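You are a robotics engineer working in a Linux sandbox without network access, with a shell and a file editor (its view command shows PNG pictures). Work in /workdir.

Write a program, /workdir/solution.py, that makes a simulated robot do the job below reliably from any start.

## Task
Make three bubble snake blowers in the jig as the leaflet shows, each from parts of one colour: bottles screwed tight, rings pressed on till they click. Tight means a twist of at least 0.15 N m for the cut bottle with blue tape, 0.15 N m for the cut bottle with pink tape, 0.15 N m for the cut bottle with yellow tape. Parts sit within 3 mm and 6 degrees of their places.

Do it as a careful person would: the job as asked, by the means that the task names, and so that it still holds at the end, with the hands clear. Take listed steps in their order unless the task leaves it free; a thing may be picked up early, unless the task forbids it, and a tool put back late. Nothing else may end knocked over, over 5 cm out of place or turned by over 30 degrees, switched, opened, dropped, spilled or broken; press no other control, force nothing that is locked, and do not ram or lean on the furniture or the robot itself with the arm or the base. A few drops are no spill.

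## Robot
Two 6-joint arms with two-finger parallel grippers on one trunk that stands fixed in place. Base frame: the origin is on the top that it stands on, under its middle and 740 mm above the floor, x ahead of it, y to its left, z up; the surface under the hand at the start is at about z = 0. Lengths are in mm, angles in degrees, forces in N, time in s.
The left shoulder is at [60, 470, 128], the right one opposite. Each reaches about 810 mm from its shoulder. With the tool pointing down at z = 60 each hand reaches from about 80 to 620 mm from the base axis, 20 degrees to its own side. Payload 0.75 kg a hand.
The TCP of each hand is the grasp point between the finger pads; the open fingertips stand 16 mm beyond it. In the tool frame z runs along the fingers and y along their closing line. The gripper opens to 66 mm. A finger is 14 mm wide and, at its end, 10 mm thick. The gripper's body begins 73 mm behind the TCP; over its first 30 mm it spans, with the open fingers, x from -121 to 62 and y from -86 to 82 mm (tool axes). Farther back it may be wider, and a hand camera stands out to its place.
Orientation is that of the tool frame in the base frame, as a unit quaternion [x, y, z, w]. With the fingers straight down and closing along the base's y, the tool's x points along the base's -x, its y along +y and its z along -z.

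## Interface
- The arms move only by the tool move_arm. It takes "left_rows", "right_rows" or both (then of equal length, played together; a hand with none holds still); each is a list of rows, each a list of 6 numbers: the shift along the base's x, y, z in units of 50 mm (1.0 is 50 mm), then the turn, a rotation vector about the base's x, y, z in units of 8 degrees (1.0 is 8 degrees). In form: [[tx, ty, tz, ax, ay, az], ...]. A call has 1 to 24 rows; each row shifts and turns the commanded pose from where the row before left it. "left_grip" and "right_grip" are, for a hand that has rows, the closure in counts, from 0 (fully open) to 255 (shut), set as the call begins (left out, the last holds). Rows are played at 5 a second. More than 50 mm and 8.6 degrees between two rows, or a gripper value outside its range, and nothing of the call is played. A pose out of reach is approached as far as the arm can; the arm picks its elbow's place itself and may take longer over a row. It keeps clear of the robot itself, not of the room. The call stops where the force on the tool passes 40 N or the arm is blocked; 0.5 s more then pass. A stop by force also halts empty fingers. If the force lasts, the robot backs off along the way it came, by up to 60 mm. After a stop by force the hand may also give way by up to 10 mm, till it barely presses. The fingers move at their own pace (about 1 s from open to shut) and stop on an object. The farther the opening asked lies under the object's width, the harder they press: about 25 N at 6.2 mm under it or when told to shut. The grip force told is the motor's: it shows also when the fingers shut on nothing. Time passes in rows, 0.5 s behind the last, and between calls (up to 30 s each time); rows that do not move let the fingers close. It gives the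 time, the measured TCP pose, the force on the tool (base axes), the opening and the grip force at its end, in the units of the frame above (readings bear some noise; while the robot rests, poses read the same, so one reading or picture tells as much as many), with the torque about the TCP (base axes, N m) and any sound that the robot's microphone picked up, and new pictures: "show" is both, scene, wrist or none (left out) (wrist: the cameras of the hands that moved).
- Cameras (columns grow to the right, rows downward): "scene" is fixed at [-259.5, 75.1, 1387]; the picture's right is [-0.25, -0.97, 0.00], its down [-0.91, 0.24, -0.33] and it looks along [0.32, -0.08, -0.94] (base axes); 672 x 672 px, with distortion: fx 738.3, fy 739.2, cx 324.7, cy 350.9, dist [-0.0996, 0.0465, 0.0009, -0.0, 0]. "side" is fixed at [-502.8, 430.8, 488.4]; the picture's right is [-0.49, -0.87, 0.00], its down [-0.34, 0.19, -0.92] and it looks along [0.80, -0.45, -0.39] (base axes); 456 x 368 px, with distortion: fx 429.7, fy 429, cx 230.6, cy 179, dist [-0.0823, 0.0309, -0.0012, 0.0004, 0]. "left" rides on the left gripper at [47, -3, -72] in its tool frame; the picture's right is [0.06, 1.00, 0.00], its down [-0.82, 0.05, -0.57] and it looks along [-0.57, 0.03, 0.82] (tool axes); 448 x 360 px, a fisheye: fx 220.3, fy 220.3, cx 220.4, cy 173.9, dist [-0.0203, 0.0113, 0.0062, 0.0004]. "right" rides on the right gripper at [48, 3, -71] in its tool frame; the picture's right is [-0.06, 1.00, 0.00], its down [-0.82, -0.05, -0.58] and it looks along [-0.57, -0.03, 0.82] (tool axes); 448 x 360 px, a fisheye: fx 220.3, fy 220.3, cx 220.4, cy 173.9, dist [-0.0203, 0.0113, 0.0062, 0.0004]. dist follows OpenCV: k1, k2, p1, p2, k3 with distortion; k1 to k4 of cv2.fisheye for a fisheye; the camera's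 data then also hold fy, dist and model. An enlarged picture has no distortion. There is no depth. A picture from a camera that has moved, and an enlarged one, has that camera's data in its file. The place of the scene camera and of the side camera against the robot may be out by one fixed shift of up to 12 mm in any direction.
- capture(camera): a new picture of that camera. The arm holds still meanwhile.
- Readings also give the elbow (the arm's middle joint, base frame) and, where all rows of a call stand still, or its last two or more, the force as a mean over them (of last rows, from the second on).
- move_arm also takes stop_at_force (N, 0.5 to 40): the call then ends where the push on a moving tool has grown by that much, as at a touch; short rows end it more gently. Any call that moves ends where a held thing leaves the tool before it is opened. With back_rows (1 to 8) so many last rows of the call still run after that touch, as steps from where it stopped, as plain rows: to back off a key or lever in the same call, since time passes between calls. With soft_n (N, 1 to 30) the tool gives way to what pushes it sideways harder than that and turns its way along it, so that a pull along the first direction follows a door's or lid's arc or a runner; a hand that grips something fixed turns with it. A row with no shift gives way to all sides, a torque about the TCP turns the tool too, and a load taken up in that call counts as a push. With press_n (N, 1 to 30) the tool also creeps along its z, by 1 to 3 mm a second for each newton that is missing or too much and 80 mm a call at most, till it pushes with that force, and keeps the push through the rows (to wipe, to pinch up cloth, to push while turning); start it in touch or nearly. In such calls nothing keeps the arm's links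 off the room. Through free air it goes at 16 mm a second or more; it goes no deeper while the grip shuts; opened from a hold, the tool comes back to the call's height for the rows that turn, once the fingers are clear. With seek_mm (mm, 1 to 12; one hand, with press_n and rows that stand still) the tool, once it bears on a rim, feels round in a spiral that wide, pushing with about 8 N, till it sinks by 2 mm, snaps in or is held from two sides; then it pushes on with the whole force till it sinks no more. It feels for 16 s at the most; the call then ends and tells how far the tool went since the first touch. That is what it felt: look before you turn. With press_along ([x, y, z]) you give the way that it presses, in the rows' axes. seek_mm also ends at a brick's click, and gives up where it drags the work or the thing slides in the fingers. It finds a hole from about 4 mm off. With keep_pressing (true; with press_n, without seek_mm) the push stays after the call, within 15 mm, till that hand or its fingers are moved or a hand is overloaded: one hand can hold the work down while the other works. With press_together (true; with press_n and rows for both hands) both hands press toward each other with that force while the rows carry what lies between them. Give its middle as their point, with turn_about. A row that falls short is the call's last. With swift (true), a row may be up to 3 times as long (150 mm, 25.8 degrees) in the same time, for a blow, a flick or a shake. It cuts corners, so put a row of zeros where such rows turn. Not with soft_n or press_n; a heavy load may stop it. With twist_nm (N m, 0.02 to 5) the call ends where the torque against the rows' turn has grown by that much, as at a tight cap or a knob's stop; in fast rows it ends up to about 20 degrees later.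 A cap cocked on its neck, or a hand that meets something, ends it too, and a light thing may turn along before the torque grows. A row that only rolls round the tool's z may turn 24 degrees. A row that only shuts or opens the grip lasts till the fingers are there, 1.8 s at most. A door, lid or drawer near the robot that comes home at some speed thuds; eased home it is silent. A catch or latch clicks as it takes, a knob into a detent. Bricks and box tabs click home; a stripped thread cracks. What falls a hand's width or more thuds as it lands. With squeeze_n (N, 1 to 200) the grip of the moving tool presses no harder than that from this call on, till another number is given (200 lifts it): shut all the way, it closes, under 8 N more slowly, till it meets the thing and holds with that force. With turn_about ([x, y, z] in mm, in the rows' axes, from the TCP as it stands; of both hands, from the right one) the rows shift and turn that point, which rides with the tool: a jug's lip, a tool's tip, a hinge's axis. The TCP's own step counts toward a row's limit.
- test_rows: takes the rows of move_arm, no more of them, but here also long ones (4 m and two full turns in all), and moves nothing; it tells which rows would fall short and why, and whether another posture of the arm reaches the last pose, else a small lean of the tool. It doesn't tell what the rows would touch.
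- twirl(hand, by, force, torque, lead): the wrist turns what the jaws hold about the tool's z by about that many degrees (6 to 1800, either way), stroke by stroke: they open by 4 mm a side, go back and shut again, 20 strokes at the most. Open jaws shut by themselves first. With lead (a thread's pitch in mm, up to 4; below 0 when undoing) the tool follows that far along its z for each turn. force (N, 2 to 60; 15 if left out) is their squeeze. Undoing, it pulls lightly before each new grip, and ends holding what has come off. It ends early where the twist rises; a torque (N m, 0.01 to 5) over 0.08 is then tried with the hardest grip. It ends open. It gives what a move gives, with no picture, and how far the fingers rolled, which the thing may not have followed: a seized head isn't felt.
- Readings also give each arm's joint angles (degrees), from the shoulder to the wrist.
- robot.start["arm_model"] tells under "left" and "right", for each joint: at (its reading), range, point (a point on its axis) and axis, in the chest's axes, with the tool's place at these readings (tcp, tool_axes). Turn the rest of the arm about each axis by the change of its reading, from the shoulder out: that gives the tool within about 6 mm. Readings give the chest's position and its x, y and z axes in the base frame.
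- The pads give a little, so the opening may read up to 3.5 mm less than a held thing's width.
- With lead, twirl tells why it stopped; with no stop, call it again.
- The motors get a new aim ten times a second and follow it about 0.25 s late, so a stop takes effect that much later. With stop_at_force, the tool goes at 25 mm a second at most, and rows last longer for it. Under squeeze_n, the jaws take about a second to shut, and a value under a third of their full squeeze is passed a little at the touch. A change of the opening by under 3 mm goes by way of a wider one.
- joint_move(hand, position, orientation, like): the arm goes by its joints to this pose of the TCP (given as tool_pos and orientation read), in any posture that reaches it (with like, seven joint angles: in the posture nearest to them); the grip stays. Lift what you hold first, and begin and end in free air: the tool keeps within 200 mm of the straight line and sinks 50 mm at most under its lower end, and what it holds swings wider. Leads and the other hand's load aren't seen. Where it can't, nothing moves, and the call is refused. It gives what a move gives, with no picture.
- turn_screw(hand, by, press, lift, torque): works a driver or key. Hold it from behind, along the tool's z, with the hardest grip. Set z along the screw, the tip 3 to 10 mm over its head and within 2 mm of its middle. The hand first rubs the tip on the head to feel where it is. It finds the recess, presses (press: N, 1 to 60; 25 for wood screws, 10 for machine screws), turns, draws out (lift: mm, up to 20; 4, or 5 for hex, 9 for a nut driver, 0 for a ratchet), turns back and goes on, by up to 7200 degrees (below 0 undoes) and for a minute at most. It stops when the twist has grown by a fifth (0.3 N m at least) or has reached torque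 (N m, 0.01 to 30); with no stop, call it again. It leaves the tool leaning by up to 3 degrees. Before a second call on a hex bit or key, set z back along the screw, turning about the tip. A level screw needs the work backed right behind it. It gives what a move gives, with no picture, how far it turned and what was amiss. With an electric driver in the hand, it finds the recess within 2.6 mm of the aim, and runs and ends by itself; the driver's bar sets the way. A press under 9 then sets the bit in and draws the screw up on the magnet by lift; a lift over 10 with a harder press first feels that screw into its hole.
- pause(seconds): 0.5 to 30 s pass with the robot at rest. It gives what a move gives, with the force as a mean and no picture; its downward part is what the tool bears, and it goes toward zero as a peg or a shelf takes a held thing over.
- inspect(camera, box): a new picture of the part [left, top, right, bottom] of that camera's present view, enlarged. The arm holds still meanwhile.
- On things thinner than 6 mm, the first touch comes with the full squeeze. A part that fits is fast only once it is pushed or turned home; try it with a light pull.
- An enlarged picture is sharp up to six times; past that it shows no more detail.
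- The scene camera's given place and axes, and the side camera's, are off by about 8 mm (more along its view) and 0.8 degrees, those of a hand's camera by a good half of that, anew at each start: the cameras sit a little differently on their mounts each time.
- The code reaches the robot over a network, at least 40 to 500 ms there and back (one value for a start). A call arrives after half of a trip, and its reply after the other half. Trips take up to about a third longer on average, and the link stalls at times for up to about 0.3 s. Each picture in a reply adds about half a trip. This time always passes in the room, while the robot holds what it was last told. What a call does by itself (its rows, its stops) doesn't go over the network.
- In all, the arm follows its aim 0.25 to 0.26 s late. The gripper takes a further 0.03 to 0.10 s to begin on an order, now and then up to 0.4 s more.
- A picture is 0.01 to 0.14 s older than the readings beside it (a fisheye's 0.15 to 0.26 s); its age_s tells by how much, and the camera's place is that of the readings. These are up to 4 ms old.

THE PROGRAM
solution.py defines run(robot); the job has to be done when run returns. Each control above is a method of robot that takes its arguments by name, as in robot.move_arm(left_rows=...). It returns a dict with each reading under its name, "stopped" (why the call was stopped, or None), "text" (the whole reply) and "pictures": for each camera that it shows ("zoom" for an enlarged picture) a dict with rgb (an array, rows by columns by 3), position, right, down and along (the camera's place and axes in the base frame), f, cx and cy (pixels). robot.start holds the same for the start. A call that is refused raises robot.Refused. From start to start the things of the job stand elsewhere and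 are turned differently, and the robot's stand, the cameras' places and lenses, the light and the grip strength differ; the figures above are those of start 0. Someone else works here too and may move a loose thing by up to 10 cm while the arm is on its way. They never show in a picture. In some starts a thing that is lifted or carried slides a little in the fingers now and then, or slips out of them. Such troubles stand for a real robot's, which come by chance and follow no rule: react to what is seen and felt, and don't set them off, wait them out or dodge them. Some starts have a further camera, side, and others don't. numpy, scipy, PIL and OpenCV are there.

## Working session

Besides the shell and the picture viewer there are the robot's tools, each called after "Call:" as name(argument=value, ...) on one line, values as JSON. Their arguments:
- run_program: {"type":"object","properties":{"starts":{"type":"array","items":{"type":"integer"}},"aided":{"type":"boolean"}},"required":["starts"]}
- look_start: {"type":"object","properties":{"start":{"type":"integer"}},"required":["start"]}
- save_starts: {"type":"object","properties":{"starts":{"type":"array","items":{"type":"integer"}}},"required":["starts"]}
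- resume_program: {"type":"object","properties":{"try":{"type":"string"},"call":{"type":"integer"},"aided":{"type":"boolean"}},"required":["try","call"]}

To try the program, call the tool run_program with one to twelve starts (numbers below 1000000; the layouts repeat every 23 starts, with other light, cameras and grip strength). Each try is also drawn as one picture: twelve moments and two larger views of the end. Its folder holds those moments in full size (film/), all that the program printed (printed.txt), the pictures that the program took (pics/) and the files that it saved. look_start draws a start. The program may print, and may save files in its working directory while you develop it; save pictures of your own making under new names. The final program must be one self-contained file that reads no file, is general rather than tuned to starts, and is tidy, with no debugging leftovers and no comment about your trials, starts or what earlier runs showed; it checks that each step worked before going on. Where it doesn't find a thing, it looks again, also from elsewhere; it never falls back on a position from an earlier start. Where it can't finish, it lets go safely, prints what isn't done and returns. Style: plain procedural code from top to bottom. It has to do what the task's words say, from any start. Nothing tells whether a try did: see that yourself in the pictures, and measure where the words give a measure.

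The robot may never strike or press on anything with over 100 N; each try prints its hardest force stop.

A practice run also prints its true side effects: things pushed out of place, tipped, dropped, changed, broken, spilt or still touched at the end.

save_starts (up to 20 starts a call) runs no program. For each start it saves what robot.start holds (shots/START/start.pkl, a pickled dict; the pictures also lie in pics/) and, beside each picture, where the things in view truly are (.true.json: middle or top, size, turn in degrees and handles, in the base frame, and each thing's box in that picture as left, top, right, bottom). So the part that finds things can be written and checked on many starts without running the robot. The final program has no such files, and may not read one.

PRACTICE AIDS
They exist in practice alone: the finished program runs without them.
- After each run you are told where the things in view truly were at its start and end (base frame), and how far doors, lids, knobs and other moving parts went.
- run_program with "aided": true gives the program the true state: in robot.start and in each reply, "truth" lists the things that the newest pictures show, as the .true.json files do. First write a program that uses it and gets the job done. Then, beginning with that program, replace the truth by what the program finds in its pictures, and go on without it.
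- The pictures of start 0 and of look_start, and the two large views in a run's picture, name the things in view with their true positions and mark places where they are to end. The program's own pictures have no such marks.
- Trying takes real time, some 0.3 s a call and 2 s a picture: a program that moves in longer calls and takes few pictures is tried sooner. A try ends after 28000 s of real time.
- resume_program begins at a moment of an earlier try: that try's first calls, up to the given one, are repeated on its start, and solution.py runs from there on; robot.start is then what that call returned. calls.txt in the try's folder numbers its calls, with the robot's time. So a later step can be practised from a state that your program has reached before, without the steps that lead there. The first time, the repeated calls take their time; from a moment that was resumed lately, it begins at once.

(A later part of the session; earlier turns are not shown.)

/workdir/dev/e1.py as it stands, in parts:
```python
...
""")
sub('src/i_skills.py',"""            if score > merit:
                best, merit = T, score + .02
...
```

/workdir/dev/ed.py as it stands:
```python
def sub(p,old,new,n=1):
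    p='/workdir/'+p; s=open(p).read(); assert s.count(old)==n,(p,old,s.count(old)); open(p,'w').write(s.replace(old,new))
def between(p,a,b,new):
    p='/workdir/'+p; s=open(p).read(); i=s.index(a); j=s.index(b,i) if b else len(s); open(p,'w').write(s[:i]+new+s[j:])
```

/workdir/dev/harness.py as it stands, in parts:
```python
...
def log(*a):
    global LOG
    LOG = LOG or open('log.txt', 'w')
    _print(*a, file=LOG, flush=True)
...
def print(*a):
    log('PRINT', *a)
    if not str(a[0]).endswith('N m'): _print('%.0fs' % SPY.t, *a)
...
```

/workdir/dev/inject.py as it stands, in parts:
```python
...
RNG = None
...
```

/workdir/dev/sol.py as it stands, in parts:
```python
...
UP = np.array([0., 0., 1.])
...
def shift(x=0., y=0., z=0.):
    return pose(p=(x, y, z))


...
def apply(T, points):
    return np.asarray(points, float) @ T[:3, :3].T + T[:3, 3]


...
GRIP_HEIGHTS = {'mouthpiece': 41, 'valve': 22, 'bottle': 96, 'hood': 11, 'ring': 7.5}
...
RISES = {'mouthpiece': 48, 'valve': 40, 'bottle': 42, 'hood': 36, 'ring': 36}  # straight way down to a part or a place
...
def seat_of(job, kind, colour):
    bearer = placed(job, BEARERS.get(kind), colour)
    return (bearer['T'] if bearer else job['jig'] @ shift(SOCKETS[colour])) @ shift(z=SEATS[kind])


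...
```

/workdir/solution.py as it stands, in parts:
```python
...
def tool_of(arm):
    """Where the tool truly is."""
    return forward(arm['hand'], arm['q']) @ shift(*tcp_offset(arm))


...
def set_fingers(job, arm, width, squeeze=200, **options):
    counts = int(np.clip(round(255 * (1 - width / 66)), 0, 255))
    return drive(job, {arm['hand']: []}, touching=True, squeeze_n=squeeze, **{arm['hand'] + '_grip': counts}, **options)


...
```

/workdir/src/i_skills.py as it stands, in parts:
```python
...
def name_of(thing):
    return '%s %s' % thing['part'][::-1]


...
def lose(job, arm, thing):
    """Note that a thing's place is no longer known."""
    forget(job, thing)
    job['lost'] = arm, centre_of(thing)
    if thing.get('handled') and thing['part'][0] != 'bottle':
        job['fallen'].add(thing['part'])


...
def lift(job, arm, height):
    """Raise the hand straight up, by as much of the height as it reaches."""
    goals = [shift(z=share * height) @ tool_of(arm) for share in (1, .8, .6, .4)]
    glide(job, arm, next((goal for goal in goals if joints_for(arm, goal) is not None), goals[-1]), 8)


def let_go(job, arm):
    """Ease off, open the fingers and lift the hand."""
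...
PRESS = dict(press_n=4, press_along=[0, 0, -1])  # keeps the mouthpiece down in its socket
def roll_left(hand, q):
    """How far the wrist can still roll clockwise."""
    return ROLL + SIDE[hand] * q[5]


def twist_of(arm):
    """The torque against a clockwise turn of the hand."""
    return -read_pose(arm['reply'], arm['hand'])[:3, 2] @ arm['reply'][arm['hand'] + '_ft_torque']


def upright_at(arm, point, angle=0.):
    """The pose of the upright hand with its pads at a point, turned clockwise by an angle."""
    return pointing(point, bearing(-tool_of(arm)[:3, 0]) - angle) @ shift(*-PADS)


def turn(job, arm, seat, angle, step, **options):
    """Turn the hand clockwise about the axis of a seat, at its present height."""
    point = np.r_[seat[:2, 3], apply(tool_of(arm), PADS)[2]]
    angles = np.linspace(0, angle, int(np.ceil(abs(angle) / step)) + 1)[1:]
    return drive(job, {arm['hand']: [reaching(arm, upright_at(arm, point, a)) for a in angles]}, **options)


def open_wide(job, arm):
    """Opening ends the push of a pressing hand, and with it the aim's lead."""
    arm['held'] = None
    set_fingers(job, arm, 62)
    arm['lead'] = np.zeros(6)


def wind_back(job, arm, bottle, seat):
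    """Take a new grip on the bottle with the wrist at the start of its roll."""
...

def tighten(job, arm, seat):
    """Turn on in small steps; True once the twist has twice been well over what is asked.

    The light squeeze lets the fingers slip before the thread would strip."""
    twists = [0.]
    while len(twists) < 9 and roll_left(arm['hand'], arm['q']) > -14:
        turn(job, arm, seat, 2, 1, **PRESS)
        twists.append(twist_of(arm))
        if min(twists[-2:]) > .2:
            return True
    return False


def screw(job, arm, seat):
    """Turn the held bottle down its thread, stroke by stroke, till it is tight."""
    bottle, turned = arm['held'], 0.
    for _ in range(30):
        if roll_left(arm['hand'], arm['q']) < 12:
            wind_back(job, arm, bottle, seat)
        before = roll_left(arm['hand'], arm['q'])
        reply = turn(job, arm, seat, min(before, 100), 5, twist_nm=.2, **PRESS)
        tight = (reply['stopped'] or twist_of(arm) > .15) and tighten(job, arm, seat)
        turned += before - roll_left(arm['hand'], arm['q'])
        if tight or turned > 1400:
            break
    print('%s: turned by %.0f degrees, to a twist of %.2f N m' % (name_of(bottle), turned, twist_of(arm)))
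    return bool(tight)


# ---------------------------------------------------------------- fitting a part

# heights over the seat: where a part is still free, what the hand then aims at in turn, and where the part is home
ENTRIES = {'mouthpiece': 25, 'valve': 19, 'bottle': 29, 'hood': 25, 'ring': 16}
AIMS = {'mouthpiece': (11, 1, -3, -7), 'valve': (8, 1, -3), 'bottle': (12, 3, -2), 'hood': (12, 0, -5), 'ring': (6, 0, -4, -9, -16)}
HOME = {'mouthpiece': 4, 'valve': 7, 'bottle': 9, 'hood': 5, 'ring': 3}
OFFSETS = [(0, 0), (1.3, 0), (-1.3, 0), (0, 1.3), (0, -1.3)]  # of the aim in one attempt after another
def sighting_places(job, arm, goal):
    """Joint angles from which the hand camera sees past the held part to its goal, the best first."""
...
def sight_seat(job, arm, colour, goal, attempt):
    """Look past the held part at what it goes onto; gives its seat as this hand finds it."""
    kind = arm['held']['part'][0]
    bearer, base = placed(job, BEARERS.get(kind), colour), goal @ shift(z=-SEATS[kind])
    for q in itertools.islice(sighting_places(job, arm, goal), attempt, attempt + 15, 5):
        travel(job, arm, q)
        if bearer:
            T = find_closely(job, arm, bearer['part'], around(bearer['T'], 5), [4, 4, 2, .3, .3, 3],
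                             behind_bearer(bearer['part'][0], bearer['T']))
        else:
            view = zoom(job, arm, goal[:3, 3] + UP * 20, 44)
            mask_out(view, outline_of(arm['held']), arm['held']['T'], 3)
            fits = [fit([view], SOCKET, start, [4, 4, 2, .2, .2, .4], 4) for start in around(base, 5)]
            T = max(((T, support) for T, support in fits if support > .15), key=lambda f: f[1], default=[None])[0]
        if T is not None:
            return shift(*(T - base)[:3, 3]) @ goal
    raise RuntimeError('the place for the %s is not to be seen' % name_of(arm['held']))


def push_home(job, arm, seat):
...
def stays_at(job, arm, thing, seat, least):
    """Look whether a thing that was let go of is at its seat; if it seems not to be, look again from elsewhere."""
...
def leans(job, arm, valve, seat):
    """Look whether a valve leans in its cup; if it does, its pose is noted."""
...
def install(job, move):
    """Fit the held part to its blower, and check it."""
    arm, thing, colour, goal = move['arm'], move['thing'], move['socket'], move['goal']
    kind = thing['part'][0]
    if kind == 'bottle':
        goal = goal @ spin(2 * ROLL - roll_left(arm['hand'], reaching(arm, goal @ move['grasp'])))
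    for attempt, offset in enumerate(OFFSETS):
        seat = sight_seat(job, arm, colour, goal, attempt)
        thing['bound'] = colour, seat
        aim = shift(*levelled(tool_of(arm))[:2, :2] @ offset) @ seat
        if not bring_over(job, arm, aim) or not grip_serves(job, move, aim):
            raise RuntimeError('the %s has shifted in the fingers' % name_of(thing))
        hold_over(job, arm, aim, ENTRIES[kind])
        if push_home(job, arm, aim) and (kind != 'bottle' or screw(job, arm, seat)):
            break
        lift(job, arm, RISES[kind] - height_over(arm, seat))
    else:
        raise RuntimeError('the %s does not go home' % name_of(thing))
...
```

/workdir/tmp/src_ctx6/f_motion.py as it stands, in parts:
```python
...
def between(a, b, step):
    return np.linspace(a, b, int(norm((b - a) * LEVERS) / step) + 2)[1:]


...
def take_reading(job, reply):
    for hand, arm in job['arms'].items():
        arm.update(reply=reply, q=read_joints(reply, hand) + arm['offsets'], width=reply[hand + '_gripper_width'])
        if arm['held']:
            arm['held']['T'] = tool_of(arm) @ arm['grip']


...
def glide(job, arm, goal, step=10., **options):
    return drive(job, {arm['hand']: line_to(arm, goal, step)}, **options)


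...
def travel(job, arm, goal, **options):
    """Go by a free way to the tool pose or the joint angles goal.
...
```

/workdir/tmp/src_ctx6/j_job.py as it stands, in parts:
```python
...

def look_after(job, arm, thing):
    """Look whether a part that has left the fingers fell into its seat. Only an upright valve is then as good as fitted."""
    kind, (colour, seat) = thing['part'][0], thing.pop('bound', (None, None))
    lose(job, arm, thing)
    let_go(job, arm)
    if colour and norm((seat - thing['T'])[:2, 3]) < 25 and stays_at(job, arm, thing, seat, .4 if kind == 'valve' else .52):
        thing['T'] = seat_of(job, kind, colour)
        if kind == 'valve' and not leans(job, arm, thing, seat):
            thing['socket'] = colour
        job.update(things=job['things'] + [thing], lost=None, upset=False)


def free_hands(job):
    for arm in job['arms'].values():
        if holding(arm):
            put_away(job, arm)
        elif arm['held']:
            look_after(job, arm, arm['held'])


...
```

```bash
cd /workdir && cat dev/inject.py INJECT; cat src/h_survey.py src/e_find.py; grep -n "def turned_over" -A12 src/*.py; grep -n "^LYING\|^PROFILES" -A7 src/b_shapes.py src/d_map.py | cut -c1-200 | head -30
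```

```text
BUDGET = {'mouthpiece': 3, 'valve': 3}; STOP_AFTER = 'valve'
exec(open('/workdir/INJECT').read())
RNG = None
_travel = travel
def travel(job, arm, goal, **options):
    global RNG
    RNG = RNG or np.random.default_rng(int(abs(job['robot'].start['left_tool_pos'][0]) * 10) + SEED)
    who = sys._getframe(1).f_code.co_name; thing = arm['held']
    if thing and who in ('sight_seat', 'bring_over') and BUDGET.get(thing['part'][0], 0) > 0 and RNG.random() < (.55 if who == 'sight_seat' else .4):
        BUDGET[thing['part'][0]] -= 1
        path = route(job, arm, goal if np.ndim(goal) == 1 else reaching(arm, goal)); n = int(RNG.integers(len(path) // 3, len(path) + 1))
        if n: drive(job, {arm['hand']: path[:n]})
        log('DROP', name_of(thing), who, thing['T'][:3, 3].round())
        drive(job, {arm['hand']: path[n:n + 2]}, **{arm['hand'] + '_grip': int(max(0, 255 * (1 - (arm['span'] + 14) / 66)))}, squeeze_n=200)
        set_fingers(job, arm, 0, 12); job['upset'] = True
        raise RuntimeError('the held thing left the tool %d' % sum(BUDGET.values()))
    return _travel(job, arm, goal, **options)
_open_steps = open_steps
def open_steps(job):
    steps = _open_steps(job)
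    return [] if steps and list(PROFILES).index(steps[0][0]) > list(PROFILES).index(STOP_AFTER) else steps
SEED=0; BUDGET={'mouthpiece':3,'valve':2}
# ---------------------------------------------------------------- surveying the table

# x, y and heading of the left hand's views; the right hand's mirror them
STATIONS = [(330, 540, 80), (420, 380, -5), (400, 170, -30), (170, 170, 0), (280, 90, -90), (330, 330, -90), (260, 400, -160)]
OTHER_STATIONS = [(400, 480, 30), (380, 260, 50), (330, 130, 10), (200, 130, -45), (380, 150, -135), (240, 270, -60), (300, 520, 140)]


def new_job(robot):
    arms = {hand: dict(hand=hand, offsets=np.zeros(6), mount=np.eye(4), lead=np.zeros(6), held=None, span=0., failed=[])
            for hand in SIDE}
    job = dict(robot=robot, arms=arms, things=[], heard='', upset=False, lost=None, fallen=set())
    take_reading(job, robot.start)
    return job


def tour(job, stations, height):
    """Both hands' views from high over the table. The hands take turns in the middle."""
    views = []
    for pair in list(zip(stations, stations[2:] + stations[:2])) + [None]:
        paths = {}
        for i, (hand, arm) in enumerate(job['arms'].items()):
            goal = home_of(hand)
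            if pair:
                x, y, heading = pair[i]
                goal = inverse(hand, pointing([x, y * SIDE[hand], height], heading * SIDE[hand]))
            paths[hand] = list(between(arm['q'], goal, 45))
        reply = drive(job, paths, show=bool(pair))
        if pair:
            views += [look(job, arm, reply) for arm in job['arms'].values()]
    return views


def survey(job):
    """Calibrate the arms and find the parts, the jig, the peg board and the leaflet."""
    arms = job['arms']
    views = tour(job, STATIONS, 235)
    for hand, arm in arms.items():
        own = [view for view in views if view['hand'] == hand]
        arm['lens'] = dict(own[0], cache={})
        find_fingers(arm, own)
        for view in own:
            mask_fingers(arm, view)
    for stations in (OTHER_STATIONS, None):
        counts = calibrate(arms, views)
        take_reading(job, arms['left']['reply'])
        job['things'] = find_parts(views, PARTS, [])
        if stations is None or min(counts) >= 10 and not missing(job):
            break
        views += tour(job, stations, 235)
    (job['jig'], _), (job['peg board'], _) = find_boards(views)
    job['leaflet'] = find_leaflet(views)
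    job['furniture'] = furniture_skin(job)


def look_round(job, arm, point):
    """One hand's views of the surroundings of a point, from up to three sides."""
    views, ahead = [], bearing(point - SHOULDER * [1, SIDE[arm['hand']], 1])
    for heading in ahead + np.array([-70, 0, 70]):
        tool = shift(*point[:2]) @ spin(heading) @ pointing([-90, 0, 195])
        q = vantage(job, arm, tool, tool[:3, 3])
        if q is not None:
            views.append(look(job, arm, travel(job, arm, q, show=True)))
    return views


def go_home(job):
    for arm in sorted(job['arms'].values(), key=lambda arm: norm((arm['q'] - home_of(arm['hand'])) * LEVERS), reverse=True):
        send_home(job, arm)


def send_home(job, arm):
    if norm((arm['q'] - home_of(arm['hand'])) * LEVERS) > 60:
        travel(job, arm, home_of(arm['hand']))


def forget(job, thing):
    job['things'] = [other for other in job['things'] if other is not thing]


def missing(job):
    parts = list(PARTS)
    for thing in job['things']:
        parts.remove(thing['part'])
    return parts


def search(job):
    """Look for the parts whose places aren't known: near where one was lost, then all over the table.

    After a fall or a bump, all loose parts are looked for anew."""
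    lost, job['lost'] = job['lost'], None
    if lost and not job['upset']:
        job['things'] += find_parts(look_round(job, *lost), missing(job), job['things'], fallen=job['fallen'])
    views, loose = [], [thing for thing in job['things'] if not thing['socket']]
    for stations in (STATIONS, OTHER_STATIONS):
        if missing(job) or job['upset']:
            go_home(job)
            views += tour(job, stations, 235)
            fitted = [thing for thing in job['things'] if thing['socket']]
            job.update(things=fitted, upset=False)
            job['things'] = fitted + find_parts(views, missing(job), fitted, loose, job['fallen'])


def in_sight(views, thing, count=5):
    """The views that show a thing best. Seen along its axis, a bottle's tape is too thin to tell."""
    middle = centre_of(thing)
    near = [view for view in views if scale_at(view, middle) > .35 and shown(view, project(view, [middle]))[0]]
    if thing['part'][0] == 'bottle':
        near = [view for view in near if abs(unit(middle - eye_of(view)) @ thing['T'][:3, 2]) < .94]
    return sorted(near, key=lambda view: -scale_at(view, middle))[:count]


def judge(views, guess, fallen=False):
    """A guess fitted to all views that show it, and its merit: how well they bear it out.

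    A part that has fallen may rest in any attitude, and on top of other things."""
    slack = 3 if lean(guess['T']) < 10 else 12
    near = in_sight(views, guess)
    if not near:
        return dict(guess, merit=0.)
    if fallen and 'ray' in guess:
        poses = [shift(*guess['ray'] / guess['ray'][2] * rise) @ guess['T'] for rise in range(0, 41, 10)]
        guess = dict(guess, T=max(poses, key=lambda T: sum(overlap(view, SHAPES[guess['part']], T, 3)[0] for view in near)))
    thing = fit_part(near, guess, [15, 15, 2 * slack, slack, slack, 20], 7)
    results = [overlap(view, SHAPES[thing['part']], thing['T'], 2) for view in in_sight(views, thing, 8)]
    matches = sorted((match for match, _, sight in results if sight > .7), reverse=True)
    best, low = matches[:max(2, len(matches) - 2)], lowest(thing['part'][0], thing['T'])
    unlikely = max(0, -6 - low) / 40 if fallen else max(0, abs(low - 6) - 12) / 40 + .1 * (lean(thing['T']) > 10)
    return dict(thing, merit=sum(best) / (len(best) + .25) + thing['support'] - unlikely)


def tidied(T):
    """A pose, levelled where it is nearly upright."""
    return levelled(T) if lean(T) < 6 else T


def covers(thing, view, pixel):
    """Whether a pixel lies on a thing's coloured portion."""
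    return norm(np.cross(centre_of(thing) - eye_of(view), rays(view, pixel))) < radius_of(thing['part'][0]) + 3


def find_parts(views, wanted, known, hints=(), fallen=()):
    """Look for the wanted parts in the views: at the hints, and among the patches that the known things don't explain."""
    def beyond_doubt(option):
        return option['merit'] > (1.5 if option['part'] in fallen else 1.2)

    found, options, wanted = [], [judge(views, hint, hint['part'] in fallen) for hint in hints], list(wanted)
    for attitudes in (UPRIGHT, TIPPED):
        spots = [(view, colour, *patch) for view in views for colour in {colour for _, colour in wanted}
                 for patch in patches(view, colour)]
        for view, colour, pixel, size in sorted(spots, key=lambda spot: -spot[3]):
            sure = known + found + list(filter(beyond_doubt, options))
            if not any(thing['part'][1] == colour and covers(thing, view, pixel) for thing in sure):
                parts = sorted({part for part in wanted if part[1] == colour})
                options += [judge(views, guess, guess['part'] in fallen) for guess in guesses(view, pixel, size, parts, attitudes)]
        for option in sorted(options, key=lambda option: -option['merit']):
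            apart = all(norm(centre_of(option) - centre_of(thing)) > 22 for thing in known + found)
            if (beyond_doubt(option) if attitudes is UPRIGHT else option['merit'] > .8) and option['part'] in wanted and apart:
                wanted.remove(option['part'])
                found.append(dict(option, T=tidied(option['T'])))
    return found


src/d_map.py:39:def turned_over(kind, T):
src/d_map.py-40-    return T @ pose(rot([0, 180, 0]), UP * height_of(kind))
src/d_map.py-41-
src/d_map.py-42-
src/d_map.py-43-def on_table(kind, R, spot=(0, 0)):
src/d_map.py-44-    """The pose of a part that rests on the table in the attitude R, with its middle over a spot."""
src/d_map.py-45-    T = pose(R, -R[:, 2] * height_of(kind) / 2)
src/d_map.py-46-    return shift(*spot, -lowest(kind, T)) @ T
src/d_map.py-47-
src/d_map.py-48-
src/d_map.py-49-def patches(view, colour):
src/d_map.py-50-    """Middle pixel and size of each patch of a colour that may be a part on the table."""
src/d_map.py-51-    mask = ((likeness(view, colour) > COLOURS[colour][2]) & (view['blind'] < .3)).astype(np.uint8)
src/d_map.py:4:PROFILES = {'mouthpiece': [(0, 11.2), (6, 8.6), (19, 8.6), (20, 21), (29.7, 21), (30, 17.7), (43.8, 17.7)],
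src/d_map.py-5-            'valve': [(0, 13), (1.5, 13), (2, 7.5), (25, 7.5)],
src/d_map.py-6-            'bottle': [(0, 13), (16, 14.5), (24, 14.5), (36, 20.5), (50, 24), (116, 24)],
src/d_map.py-7-            'hood': [(0, 27.5), (22, 26.2)],
src/d_map.py-8-            'ring': [(0, 29.5), (13.8, 29.5)]}
src/d_map.py-9-PARTS = [(kind, 'orange' if kind == 'valve' else colour) for kind in PROFILES for colour in SOCKETS]
src/d_map.py-10-SHAPES = {part: shape_of(*part) for part in PARTS}
src/d_map.py:11:LYING = {'mouthpiece': 92, 'valve': 103, 'bottle': 90, 'hood': 93}  # how far a part leans when it lies on the table
src/d_map.py-12-UPRIGHT = {kind: [np.eye(3)] for kind in PROFILES}
src/d_map.py-13-TIPPED = {kind: [rot([0, 0, yaw]) @ rot([0, tilt, 0]) for tilt in tilts for yaw in range(0, 360, step)]
src/d_map.py-14-          for kind, tilts, step in (('mouthpiece', [68, 92], 30), ('valve', [103], 30), ('bottle', [48, 70, 90], 20),
src/d_map.py-15-                                    ('hood', [20, 55, 93], 30), ('ring', [20, 50, 90], 30))}
src/d_map.py-16-for upended in ('mouthpiece', 'valve', 'bottle'):
src/d_map.py-17-    TIPPED[upended].append(rot([0, 180, 0]))
src/d_map.py-18-
```

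```bash
cd /workdir/dev && cat > e2.py <<'E'
from ed import *
between('src/i_skills.py','def tighten(','# ---------------------------------------------------------------- fitting a part','''def tighten(job, arm, seat):
    """Turn on in small steps; True once the twist has twice been well over what is asked.

    The light squeeze lets the fingers slip before the thread would strip."""
    twists = [0.]
    while len(twists) < (20 if max(twists[-4:]) > .13 else 9) and roll_left(arm['hand'], arm['q']) > -14:
        turn(job, arm, seat, 2, 1, **PRESS)
        twists.append(twist_of(arm))
        if min(twists[-1], max(twists[:-1])) > .2:
            return True
    return False


def screw(job, arm, seat):
    """Turn the held bottle down its thread, stroke by stroke, and let go of it once it is tight."""
    bottle, turned = arm['held'], 0.
    for _ in range(30):
        if roll_left(arm['hand'], arm['q']) < 12:
            wind_back(job, arm, bottle, seat)
        before = roll_left(arm['hand'], arm['q'])
        reply = turn(job, arm, seat, min(before, 100), 5, twist_nm=.2, **PRESS)
        tight = (reply['stopped'] or twist_of(arm) > .15) and tighten(job, arm, seat)
        turned += before - roll_left(arm['hand'], arm['q'])
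        if tight:
            print('%s: turned by %.0f degrees, to a twist of %.2f N m' % (name_of(bottle), turned, twist_of(arm)))
            open_wide(job, arm)
            lift(job, arm, 55)
            return True
        if turned > 1400:
            break
    return False


''')
sub('src/i_skills.py',"""'ring': (6, 0, -4, -9, -16)}""","""'ring': (6, 0, -4, -9, -16, -23)}""")
sub('src/i_skills.py',"""'hood': 5, 'ring': 3}""","""'hood': 5, 'ring': 1.3}""")
sub('src/i_skills.py',"""    for q in itertools.islice(sighting_places(job, arm, goal), attempt, attempt + 15, 5):
        travel(job, arm, q)
""","""    looks = 0
    for looks, q in enumerate(itertools.islice(sighting_places(job, arm, goal), attempt, attempt + 15, 5), 1):
        travel(job, arm, q)
""")
sub('src/i_skills.py',"""            return shift(*(T - base)[:3, 3]) @ goal
""","""            return shift(*(T - base)[:3, 3]) @ goal
    if kind == 'ring' and looks > 1:  # a hood only lies on its bottle, and can come off again
        lose(job, arm, bearer)
""")
sub('src/i_skills.py',"""    if kind == 'bottle':
        open_wide(job, arm)
        lift(job, arm, 55)
    else:
        let_go(job, arm)
    thing['T'] = goal""","""    if arm['held']:
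        let_go(job, arm)
    thing['T'] = goal""")
between('src/j_job.py','def look_after(','def free_hands','''def look_after(job, arm, thing):
    """Look whether a part that has left the fingers is in its seat.

    An upright valve is then as good as fitted, a bottle is screwed tight where it stands, other parts are fitted anew."""
    kind, (colour, seat) = thing['part'][0], thing.pop('bound', (None, None))
    lose(job, arm, thing)
    let_go(job, arm)
    if colour and norm((seat - thing['T'])[:2, 3]) < 35 and stays_at(job, arm, thing, seat, .4 if kind == 'valve' else .52):
        job.update(things=job['things'] + [thing], lost=None, upset=False)
        if kind == 'bottle':
            glide(job, arm, upright_at(arm, apply(seat, UP * (GRIP_HEIGHTS[kind] + RISES[kind]))))
            wind_back(job, arm, thing, seat)
        tight = kind == 'bottle' and screw(job, arm, seat)
        thing['T'] = seat_of(job, kind, colour)
        if tight or kind == 'valve' and not leans(job, arm, thing, seat):
            thing['socket'] = colour


''')
E
python3 e2.py; cd ..; sed -n '/^def set_fingers/,/^def [a-r]/p' src/f_motion.py; sed -n '/^def vantage/,/^def [a-r]/p' src/f_motion.py | head -24
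```

```text
def set_fingers(job, arm, width, squeeze=200, **options):
    counts = int(np.clip(round(255 * (1 - width / 66)), 0, 255))
    return drive(job, {arm['hand']: []}, touching=True, squeeze_n=squeeze, **{arm['hand'] + '_grip': counts}, **options)


def look(job, arm, reply=None):
def vantage(job, arm, tool, pivot):
    """Joint angles to look from, or None: the tool leans about the pivot till it is in reach, and rises till it has room."""
    room, axis = room_gauge(job, arm), unit(np.cross(UP, SHOULDER * [1, SIDE[arm['hand']], 1] - pivot))
    for rise, angle in itertools.product(range(0, 140, 15), range(0, 50, 4)):
        q = joints_for(arm, nudge(tool, np.r_[rise * UP, angle * axis], pivot))
        if q is not None and q[2] > 35 and room(q) > 12:
            return q
    return None


def set_fingers(job, arm, width, squeeze=200, **options):
    counts = int(np.clip(round(255 * (1 - width / 66)), 0, 255))
    return drive(job, {arm['hand']: []}, touching=True, squeeze_n=squeeze, **{arm['hand'] + '_grip': counts}, **options)


def look(job, arm, reply=None):
```

```bash
cd /workdir && python3 - <<'E'
import sys; sys.path.insert(0,'dev')
from ed import *
sub('src/j_job.py',"thing.pop('bound', (None, None))","thing.get('bound', (None, None))")
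E
cat > dev/inject2.py <<'E'
EXTRA = {'screw': 1, 'entry': 1, 'pull': 1}
_turn, _let_go, _stays_at, _lower = turn, let_go, stays_at, lower
FAKE = []
def slip(job, arm, why):
    log('DROP', name_of(arm['held']), why, arm['held']['T'][:3, 3].round())
    set_fingers(job, arm, min(66, arm['span'] + 14)); arm['lead'] = np.zeros(6); job['upset'] = True
    raise RuntimeError('the held thing left the tool ' + why)
def turn(job, arm, seat, angle, step, **options):
    r = _turn(job, arm, seat, angle, step, **options)
    if 'twist_nm' in options and EXTRA['screw'] and RNG.random() < .1:
        EXTRA['screw'] -= 1; slip(job, arm, 'screw')
    return r
def lower(job, arm, seat, height):
    r = _lower(job, arm, seat, height)
    if arm['held']['part'][0] == 'bottle' and height == 12 and EXTRA['entry'] and RNG.random() < .3:
        EXTRA['entry'] -= 1; slip(job, arm, 'entry')
    return r
def let_go(job, arm):
    if sys._getframe(1).f_code.co_name == 'install' and arm['held']['part'][0] == 'hood' and EXTRA['pull'] and RNG.random() < .4:
        EXTRA['pull'] -= 1; T = tool_of(arm); lift(job, arm, 36)
        glide(job, arm, shift(RNG.choice([-1, 1]) * RNG.uniform(30, 45), RNG.uniform(-20, 20), 36) @ T)
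        log('DROP', name_of(arm['held']), 'pull'); arm['held'] = None; set_fingers(job, arm, 66); FAKE.append(1)
        return
    _let_go(job, arm)
def stays_at(*a):
    return bool(FAKE.pop()) if FAKE else _stays_at(*a)
E
echo "SEED=0; BUDGET={'ring':1,'hood':1}; STOP_AFTER='ring'" > INJECT; python3 build.py dev/harness.py dev/inject.py dev/inject2.py; python3 -c "import ast;ast.parse(open('solution.py').read())"
```

```text
(no output)
```

Call:
run_program(starts=[316,317,318,319,320,321,322,333], aided=true)

```text
start 316: the program ran to its end; ended at 3017 s after 1251 calls; force stops 0; side effects: none; picture: runs/041_start316/film.png
truly, at the start (base frame, mm): blue mouthpiece middle [203.0, 447.0, 22.0], turned -110.0 degrees; one-way valve middle [313.0, 283.0, 13.0], turned -160.0 degrees; blue terry hood middle [111.0, -334.0, 11.0], turned -110.0 degrees; pink mouthpiece middle [186.0, 91.0, 22.0], turned -14.0 degrees; one-way valve middle [143.0, 171.0, 13.0], turned 125.0 degrees; pink terry hood middle [233.0, -98.0, 11.0], turned -13.0 degrees; yellow mouthpiece middle [393.0, 61.0, 22.0], turned -96.0 degrees; one-way valve middle [235.0, 177.0, 13.0], turned -95.0 degrees; yellow terry hood middle [233.0, -198.0, 11.0], turned -110.0 degrees; cut bottle with blue tape middle [191.0, 293.0, 58.0], turned -110.0 degrees; blue clamp ring middle [426.0, -137.0, 7.0], turned 84.0 degrees; cut bottle with pink tape middle [268.0, 25.0, 70.0], turned 157.0 degrees; pink clamp ring middle [322.0, -451.0, 7.0], turned 143.0 degrees; cut bottle with yellow tape middle [474.0, 145.0, 58.0], turned -2.0 degrees; yellow clamp ring middle [428.0, -247.0, 7.0], turned -143.0 degrees; peg board middle [415.0, 290.0, 17.0], turned -90.0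 degrees
truly, at the end (base frame, mm): 
166s the fingers did not get down round the blue mouthpiece
209s the fingers did not get down round the blue mouthpiece
701s the held thing left the tool screw
827s the held thing left the tool entry
1179s the held thing left the tool 1
2106s the held thing left the tool 0
2232s the pink ring has shifted in the fingers
2421s the pink ring does not go home
2588s the pink ring does not go home
2781s the pink ring does not go home
2976s the pink ring does not go home
3017s Not done: blue ring, pink ring

start 317: the program ran to its end; ended at 1451 s after 744 calls; force stops 0; side effects: none; picture: runs/041_start317/film.png
truly, at the start (base frame, mm): blue mouthpiece middle [339.0, 79.0, 22.0], turned -119.0 degrees; one-way valve middle [123.0, 137.0, 13.0], turned -25.0 degrees; blue terry hood middle [391.0, -437.0, 11.0], turned 66.0 degrees; pink mouthpiece middle [306.0, 415.0, 22.0], turned -1.0 degrees; one-way valve middle [432.0, 72.0, 13.0], turned -69.0 degrees; pink terry hood middle [287.0, -454.0, 11.0], turned 59.0 degrees; yellow mouthpiece middle [447.0, -20.0, 22.0], turned 82.0 degrees; one-way valve middle [239.0, 265.0, 13.0], turned -120.0 degrees; yellow terry hood middle [141.0, -202.0, 11.0], turned -23.0 degrees; cut bottle with blue tape middle [199.0, 40.0, 58.0], turned 130.0 degrees; blue clamp ring middle [333.0, -573.0, 7.0], turned -47.0 degrees; cut bottle with pink tape middle [217.0, 381.0, 58.0], turned 6.0 degrees; pink clamp ring middle [233.0, -108.0, 7.0], turned -57.0 degrees; cut bottle with yellow tape middle [474.0, 320.0, 58.0], turned 4.0 degrees; yellow clamp ring middle [531.0, -476.0, 7.0], turned 148.0 degrees; peg board middle [422.0, 232.0, 17.0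], turned -87.0 degrees
truly, at the end (base frame, mm): blue mouthpiece middle [305.0, 5.0, 35.0], turned -91.0 degrees; one-way valve middle [304.0, 5.0, 56.0], turned -12.0 degrees; blue terry hood middle [305.0, 5.0, 152.0], turned -173.0 degrees; pink mouthpiece middle [305.0, -100.0, 35.0], turned 28.0 degrees; one-way valve middle [306.0, -99.0, 56.0], turned -86.0 degrees; pink terry hood middle [305.0, -100.0, 152.0], turned 149.0 degrees; yellow mouthpiece middle [305.0, -205.0, 35.0], turned 149.0 degrees; one-way valve middle [304.0, -206.0, 56.0], turned -12.0 degrees; yellow terry hood middle [306.0, -205.0, 152.0], turned -56.0 degrees; cut bottle with blue tape middle [305.0, 5.0, 103.0], turned -82.0 degrees; blue clamp ring middle [305.0, 5.0, 158.0], turned -7.0 degrees; cut bottle with pink tape middle [305.0, -100.0, 103.0], turned 30.0 degrees; pink clamp ring middle [305.0, -100.0, 158.0], turned 143.0 degrees; cut bottle with yellow tape middle [305.0, -205.0, 103.0], turned 13.0 degrees; yellow clamp ring middle [305.0, -205.0, 158.0], turned -97.0 degrees; peg board middle [422.0, 232.0, 17.0], turned -87.0 degrees
454s the held thing left the tool entry
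677s the held thing left the tool screw
1087s the held thing left the tool 1
1227s the held thing left the tool 0
1450s All three blowers are assembled.

start 318: the program ran to its end; ended at 1440 s after 650 calls; force stops 0; side effects: none; picture: runs/041_start318/film.png
truly, at the start (base frame, mm): blue mouthpiece middle [104.0, 60.0, 22.0], turned -21.0 degrees; one-way valve middle [145.0, 294.0, 13.0], turned -65.0 degrees; blue terry hood middle [178.0, -37.0, 11.0], turned 162.0 degrees; pink mouthpiece middle [335.0, 219.0, 22.0], turned 171.0 degrees; one-way valve middle [408.0, 523.0, 13.0], turned -30.0 degrees; pink terry hood middle [517.0, -133.0, 11.0], turned -75.0 degrees; yellow mouthpiece middle [168.0, 186.0, 22.0], turned 82.0 degrees; one-way valve middle [316.0, 418.0, 13.0], turned 60.0 degrees; yellow terry hood middle [491.0, -258.0, 11.0], turned 172.0 degrees; cut bottle with blue tape middle [495.0, 237.0, 50.0], turned -111.0 degrees; blue clamp ring middle [397.0, -16.0, 7.0], turned -130.0 degrees; cut bottle with pink tape middle [217.0, 443.0, 58.0], turned 19.0 degrees; pink clamp ring middle [154.0, -194.0, 7.0], turned -72.0 degrees; cut bottle with yellow tape middle [490.0, 480.0, 58.0], turned -167.0 degrees; yellow clamp ring middle [323.0, -248.0, 7.0], turned -162.0 degrees; peg board middle [420.0, 328.0, 17.0], turned -94.0 degrees
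truly, at the end (base frame, mm): blue mouthpiece middle [305.0, 155.0, 35.0], turned 27.0 degrees; one-way valve middle [304.0, 155.0, 56.0], turned -59.0 degrees; blue terry hood middle [374.0, 164.0, 17.0], turned 9.0 degrees; pink mouthpiece middle [305.0, 50.0, 35.0], turned -152.0 degrees; one-way valve middle [306.0, -55.0, 56.0], turned -104.0 degrees; pink terry hood middle [304.0, 50.0, 152.0], turned -41.0 degrees; yellow mouthpiece middle [305.0, -55.0, 35.0], turned 88.0 degrees; one-way valve middle [304.0, 50.0, 56.0], turned 26.0 degrees; yellow terry hood middle [355.0, -4.0, 25.0], turned 73.0 degrees; cut bottle with blue tape middle [305.0, 155.0, 103.0], turned 54.0 degrees; blue clamp ring middle [397.0, -16.0, 7.0], turned -131.0 degrees; cut bottle with pink tape middle [305.0, 50.0, 103.0], turned 89.0 degrees; pink clamp ring middle [154.0, -194.0, 7.0], turned -72.0 degrees; cut bottle with yellow tape middle [305.0, -55.0, 103.0], turned -113.0 degrees; yellow clamp ring middle [323.0, -248.0, 7.0], turned -162.0 degrees; peg board middle [420.0, 328.0, 17.0], turned -94.0 degrees
76s the pink mouthpiece is not where it was
489s the held thing left the tool entry
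511s the held thing left the tool screw
1095s the held thing left the tool 1
1250s no way to fit a hood
1300s no way to fit a hood
1370s no way to fit a hood
1440s no way to fit a hood
1440s Not done: yellow hood, blue ring, pink ring, yellow ring

start 319: the program ran to its end; ended at 1228 s after 613 calls; force stops 0; side effects: none; picture: runs/041_start319/film.png
truly, at the start (base frame, mm): blue mouthpiece middle [515.0, 316.0, 22.0], turned 166.0 degrees; one-way valve middle [252.0, 267.0, 13.0], turned -6.0 degrees; blue terry hood middle [181.0, -39.0, 11.0], turned -35.0 degrees; pink mouthpiece middle [236.0, 405.0, 22.0], turned -169.0 degrees; one-way valve middle [366.0, 120.0, 13.0], turned -64.0 degrees; pink terry hood middle [422.0, -126.0, 11.0], turned 7.0 degrees; yellow mouthpiece middle [93.0, 263.0, 22.0], turned -46.0 degrees; one-way valve middle [216.0, 97.0, 13.0], turned -93.0 degrees; yellow terry hood middle [445.0, -477.0, 11.0], turned -179.0 degrees; cut bottle with blue tape middle [231.0, 199.0, 24.0], turned -91.0 degrees; blue clamp ring middle [296.0, -474.0, 7.0], turned 168.0 degrees; cut bottle with pink tape middle [347.0, 289.0, 72.0], turned -90.0 degrees; pink clamp ring middle [89.0, -142.0, 7.0], turned 165.0 degrees; cut bottle with yellow tape middle [483.0, 442.0, 58.0], turned 73.0 degrees; yellow clamp ring middle [298.0, -297.0, 7.0], turned 174.0 degrees; peg board middle [379.0, 291.0, 17.0], turned -86.0 degrees
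truly, at the end (base frame, mm): blue mouthpiece middle [305.0, 105.0, 35.0], turned 87.0 degrees; one-way valve middle [304.0, -104.0, 56.0], turned -155.0 degrees; blue terry hood middle [241.0, 29.0, 18.0], turned 60.0 degrees; pink mouthpiece middle [305.0, 0.0, 35.0], turned -92.0 degrees; one-way valve middle [304.0, 1.0, 56.0], turned -115.0 degrees; pink terry hood middle [358.0, -41.0, 20.0], turned 71.0 degrees; yellow mouthpiece middle [305.0, -105.0, 35.0], turned 27.0 degrees; one-way valve middle [304.0, 106.0, 56.0], turned -86.0 degrees; yellow terry hood middle [305.0, -105.0, 152.0], turned -118.0 degrees; cut bottle with blue tape middle [305.0, 105.0, 103.0], turned -135.0 degrees; blue clamp ring middle [296.0, -474.0, 7.0], turned 168.0 degrees; cut bottle with pink tape middle [305.0, 0.0, 103.0], turned -14.0 degrees; pink clamp ring middle [89.0, -142.0, 7.0], turned 165.0 degrees; cut bottle with yellow tape middle [305.0, -105.0, 103.0], turned 87.0 degrees; yellow clamp ring middle [298.0, -297.0, 7.0], turned 174.0 degrees; peg board middle [379.0, 291.0, 17.0], turned -86.0 degrees
432s the held thing left the tool screw
887s the held thing left the tool 1
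1060s no way to fit a hood
1113s no way to fit a hood
1160s no way to fit a hood
1228s no way to fit a hood
1228s Not done: blue hood, blue ring, pink ring, yellow ring

start 320: the program ran to its end; ended at 1377 s after 667 calls; force stops 0; side effects: none; picture: runs/041_start320/film.png
truly, at the start (base frame, mm): blue mouthpiece middle [236.0, 19.0, 22.0], turned -15.0 degrees; one-way valve middle [360.0, -208.0, 13.0], turned 31.0 degrees; blue terry hood middle [202.0, -459.0, 11.0], turned -45.0 degrees; pink mouthpiece middle [150.0, 333.0, 22.0], turned -21.0 degrees; one-way valve middle [161.0, 179.0, 13.0], turned -119.0 degrees; pink terry hood middle [138.0, -614.0, 11.0], turned 67.0 degrees; yellow mouthpiece middle [178.0, -207.0, 22.0], turned 23.0 degrees; one-way valve middle [176.0, 115.0, 13.0], turned 98.0 degrees; yellow terry hood middle [349.0, -495.0, 11.0], turned 36.0 degrees; cut bottle with blue tape middle [305.0, 435.0, 24.0], turned 18.0 degrees; blue clamp ring middle [548.0, -397.0, 7.0], turned -172.0 degrees; cut bottle with pink tape middle [497.0, 240.0, 58.0], turned 102.0 degrees; pink clamp ring middle [462.0, -251.0, 7.0], turned 171.0 degrees; cut bottle with yellow tape middle [443.0, 66.0, 58.0], turned 58.0 degrees; yellow clamp ring middle [339.0, -343.0, 7.0], turned -15.0 degrees; peg board middle [356.0, 204.0, 17.0], turned -72.0 degrees
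truly, at the end (base frame, mm): blue mouthpiece middle [305.0, 5.0, 35.0], turned 29.0 degrees; one-way valve middle [306.0, -206.0, 56.0], turned 78.0 degrees; blue terry hood middle [304.0, 4.0, 152.0], turned 155.0 degrees; pink mouthpiece middle [305.0, -100.0, 35.0], turned 88.0 degrees; one-way valve middle [305.0, -101.0, 56.0], turned -158.0 degrees; pink terry hood middle [305.0, -100.0, 152.0], turned 148.0 degrees; yellow mouthpiece middle [305.0, -205.0, 35.0], turned 28.0 degrees; one-way valve middle [304.0, 6.0, 56.0], turned 100.0 degrees; yellow terry hood middle [305.0, -206.0, 152.0], turned 85.0 degrees; cut bottle with blue tape middle [305.0, 5.0, 103.0], turned 129.0 degrees; blue clamp ring middle [548.0, -397.0, 7.0], turned -172.0 degrees; cut bottle with pink tape middle [305.0, -100.0, 103.0], turned 73.0 degrees; pink clamp ring middle [462.0, -251.0, 7.0], turned 171.0 degrees; cut bottle with yellow tape middle [305.0, -205.0, 103.0], turned 102.0 degrees; yellow clamp ring middle [339.0, -343.0, 7.0], turned -15.0 degrees; peg board middle [356.0, 204.0, 17.0], turned -72.0 degrees
147s the blue mouthpiece has shifted in the fingers
637s the held thing left the tool screw
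1153s the held thing left the tool 1
1213s no way to fit a hood
1266s no way to fit a hood
1321s no way to fit a hood
1377s no way to fit a hood
1377s Not done: pink hood, blue ring, pink ring, yellow ring

start 321: the program ran to its end; ended at 1942 s after 742 calls; force stops 0; side effects: none; picture: runs/041_start321/film.png
truly, at the start (base frame, mm): blue mouthpiece middle [535.0, 416.0, 22.0], turned 25.0 degrees; one-way valve middle [491.0, 199.0, 13.0], turned -174.0 degrees; blue terry hood middle [362.0, -327.0, 11.0], turned 63.0 degrees; pink mouthpiece middle [241.0, 402.0, 22.0], turned -153.0 degrees; one-way valve middle [135.0, 343.0, 13.0], turned -171.0 degrees; pink terry hood middle [449.0, -158.0, 11.0], turned -109.0 degrees; yellow mouthpiece middle [321.0, 625.0, 22.0], turned -38.0 degrees; one-way valve middle [596.0, 464.0, 13.0], turned 78.0 degrees; yellow terry hood middle [157.0, -52.0, 11.0], turned 164.0 degrees; cut bottle with blue tape middle [251.0, 305.0, 58.0], turned 46.0 degrees; blue clamp ring middle [255.0, -250.0, 7.0], turned 166.0 degrees; cut bottle with pink tape middle [189.0, 209.0, 58.0], turned 25.0 degrees; pink clamp ring middle [145.0, -308.0, 7.0], turned 166.0 degrees; cut bottle with yellow tape middle [299.0, 498.0, 58.0], turned -159.0 degrees; yellow clamp ring middle [415.0, 22.0, 7.0], turned 26.0 degrees; peg board middle [415.0, 390.0, 17.0], turned -90.0 degrees
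truly, at the end (base frame, mm): blue mouthpiece middle [305.0, 205.0, 35.0], turned -33.0 degrees; one-way valve middle [306.0, 99.0, 56.0], turned -87.0 degrees; blue terry hood middle [306.0, 205.0, 152.0], turned -170.0 degrees; pink mouthpiece middle [305.0, 100.0, 35.0], turned -151.0 degrees; one-way valve middle [306.0, -5.0, 56.0], turned 58.0 degrees; pink terry hood middle [382.0, 73.0, 11.0], turned -150.0 degrees; yellow mouthpiece middle [305.0, -5.0, 35.0], turned -152.0 degrees; one-way valve middle [306.0, 204.0, 56.0], turned 42.0 degrees; yellow terry hood middle [305.0, -6.0, 152.0], turned -115.0 degrees; cut bottle with blue tape middle [305.0, 205.0, 103.0], turned 161.0 degrees; blue clamp ring middle [255.0, -250.0, 7.0], turned 166.0 degrees; cut bottle with pink tape middle [305.0, 100.0, 103.0], turned 143.0 degrees; pink clamp ring middle [163.0, 138.0, 7.0], turned -71.0 degrees; cut bottle with yellow tape middle [305.0, -5.0, 103.0], turned -86.0 degrees; yellow clamp ring middle [385.0, 58.0, 23.0], turned 7.0 degrees; peg board middle [415.0, 390.0, 17.0], turned -90.0 degrees
155s the fingers did not close on the yellow mouthpiece
539s the held thing left the tool entry
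730s the held thing left the tool screw
953s the held thing left the tool 1
1244s the held thing left the tool 0
1355s the place for the pink ring is not to be seen
1519s no way to fit a hood
1661s no way to fit a hood
1802s no way to fit a hood
1942s no way to fit a hood
1942s Not done: pink hood, blue ring, pink ring, yellow ring

start 322: the program ran to its end; ended at 1548 s after 828 calls; force stops 0; side effects: none; picture: runs/041_start322/film.png
truly, at the start (base frame, mm): blue mouthpiece middle [224.0, 190.0, 22.0], turned -105.0 degrees; one-way valve middle [369.0, -151.0, 13.0], turned 167.0 degrees; blue terry hood middle [492.0, -384.0, 11.0], turned -91.0 degrees; pink mouthpiece middle [267.0, 257.0, 22.0], turned -156.0 degrees; one-way valve middle [148.0, -60.0, 13.0], turned 31.0 degrees; pink terry hood middle [233.0, -104.0, 11.0], turned -154.0 degrees; yellow mouthpiece middle [92.0, 251.0, 22.0], turned -29.0 degrees; one-way valve middle [264.0, 114.0, 13.0], turned -115.0 degrees; yellow terry hood middle [269.0, -562.0, 11.0], turned 32.0 degrees; cut bottle with blue tape middle [488.0, 256.0, 58.0], turned 62.0 degrees; blue clamp ring middle [217.0, -196.0, 7.0], turned -90.0 degrees; cut bottle with pink tape middle [397.0, 62.0, 58.0], turned 50.0 degrees; pink clamp ring middle [184.0, -377.0, 7.0], turned 130.0 degrees; cut bottle with yellow tape middle [398.0, 143.0, 72.0], turned -126.0 degrees; yellow clamp ring middle [420.0, -247.0, 7.0], turned 65.0 degrees; peg board middle [384.0, 220.0, 17.0], turned -98.0 degrees
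truly, at the end (base frame, mm): blue mouthpiece middle [305.0, 5.0, 35.0], turned -152.0 degrees; one-way valve middle [305.0, -101.0, 56.0], turned -145.0 degrees; blue terry hood middle [305.0, 5.0, 152.0], turned -53.0 degrees; pink mouthpiece middle [305.0, -100.0, 35.0], turned -152.0 degrees; one-way valve middle [305.0, -206.0, 56.0], turned -5.0 degrees; pink terry hood middle [305.0, -100.0, 152.0], turned 47.0 degrees; yellow mouthpiece middle [305.0, -205.0, 35.0], turned -31.0 degrees; one-way valve middle [306.0, 6.0, 56.0], turned -118.0 degrees; yellow terry hood middle [305.0, -206.0, 152.0], turned -98.0 degrees; cut bottle with blue tape middle [305.0, 5.0, 103.0], turned -175.0 degrees; blue clamp ring middle [305.0, 5.0, 158.0], turned -70.0 degrees; cut bottle with pink tape middle [305.0, -100.0, 103.0], turned 128.0 degrees; pink clamp ring middle [305.0, -100.0, 158.0], turned -141.0 degrees; cut bottle with yellow tape middle [305.0, -205.0, 103.0], turned -46.0 degrees; yellow clamp ring middle [305.0, -205.0, 158.0], turned 40.0 degrees; peg board middle [384.0, 220.0, 17.0], turned -98.0 degrees
420s the fingers did not get down round the blue bottle
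697s the held thing left the tool screw
935s the held thing left the tool 1
991s the yellow hood is not where it was
1166s the held thing left the tool 0
1266s the place for the yellow ring is not to be seen
1548s All three blowers are assembled.

start 333: the program ran to its end; ended at 1705 s after 907 calls; force stops 0; side effects: none; picture: runs/041_start333/film.png
truly, at the start (base frame, mm): blue mouthpiece middle [299.0, 318.0, 22.0], turned -163.0 degrees; one-way valve middle [374.0, 23.0, 13.0], turned 13.0 degrees; blue terry hood middle [185.0, -189.0, 11.0], turned -139.0 degrees; pink mouthpiece middle [225.0, 496.0, 22.0], turned 76.0 degrees; one-way valve middle [443.0, 16.0, 13.0], turned -27.0 degrees; pink terry hood middle [145.0, -2.0, 11.0], turned -8.0 degrees; yellow mouthpiece middle [245.0, 407.0, 22.0], turned -137.0 degrees; one-way valve middle [245.0, 103.0, 13.0], turned 103.0 degrees; yellow terry hood middle [234.0, -418.0, 11.0], turned -129.0 degrees; cut bottle with blue tape middle [269.0, -41.0, 70.0], turned -77.0 degrees; blue clamp ring middle [46.0, -281.0, 7.0], turned -169.0 degrees; cut bottle with pink tape middle [438.0, -58.0, 58.0], turned 16.0 degrees; pink clamp ring middle [407.0, -257.0, 7.0], turned 36.0 degrees; cut bottle with yellow tape middle [469.0, 346.0, 72.0], turned -55.0 degrees; yellow clamp ring middle [325.0, -426.0, 7.0], turned -90.0 degrees; peg board middle [440.0, 319.0, 17.0], turned -112.0 degrees
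truly, at the end (base frame, mm): blue mouthpiece middle [305.0, 105.0, 35.0], turned 148.0 degrees; one-way valve middle [305.0, -106.0, 56.0], turned 102.0 degrees; blue terry hood middle [305.0, 104.0, 152.0], turned -111.0 degrees; pink mouthpiece middle [305.0, 0.0, 35.0], turned -152.0 degrees; one-way valve middle [305.0, 1.0, 56.0], turned -102.0 degrees; pink terry hood middle [304.0, 0.0, 152.0], turned 1.0 degrees; yellow mouthpiece middle [305.0, -105.0, 35.0], turned 148.0 degrees; one-way valve middle [304.0, 105.0, 56.0], turned 50.0 degrees; yellow terry hood middle [305.0, -105.0, 152.0], turned -10.0 degrees; cut bottle with blue tape middle [305.0, 105.0, 103.0], turned -150.0 degrees; blue clamp ring middle [305.0, 105.0, 158.0], turned -159.0 degrees; cut bottle with pink tape middle [305.0, 0.0, 103.0], turned 176.0 degrees; pink clamp ring middle [305.0, 0.0, 158.0], turned 66.0 degrees; cut bottle with yellow tape middle [305.0, -105.0, 103.0], turned -11.0 degrees; yellow clamp ring middle [305.0, -105.0, 158.0], turned -3.0 degrees; peg board middle [440.0, 319.0, 17.0], turned -112.0 degrees
720s the held thing left the tool entry
748s the held thing left the tool screw
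1045s the held thing left the tool 1
1261s the fingers did not get down round the yellow hood
1392s the held thing left the tool 0
1704s All three blowers are assembled.
```

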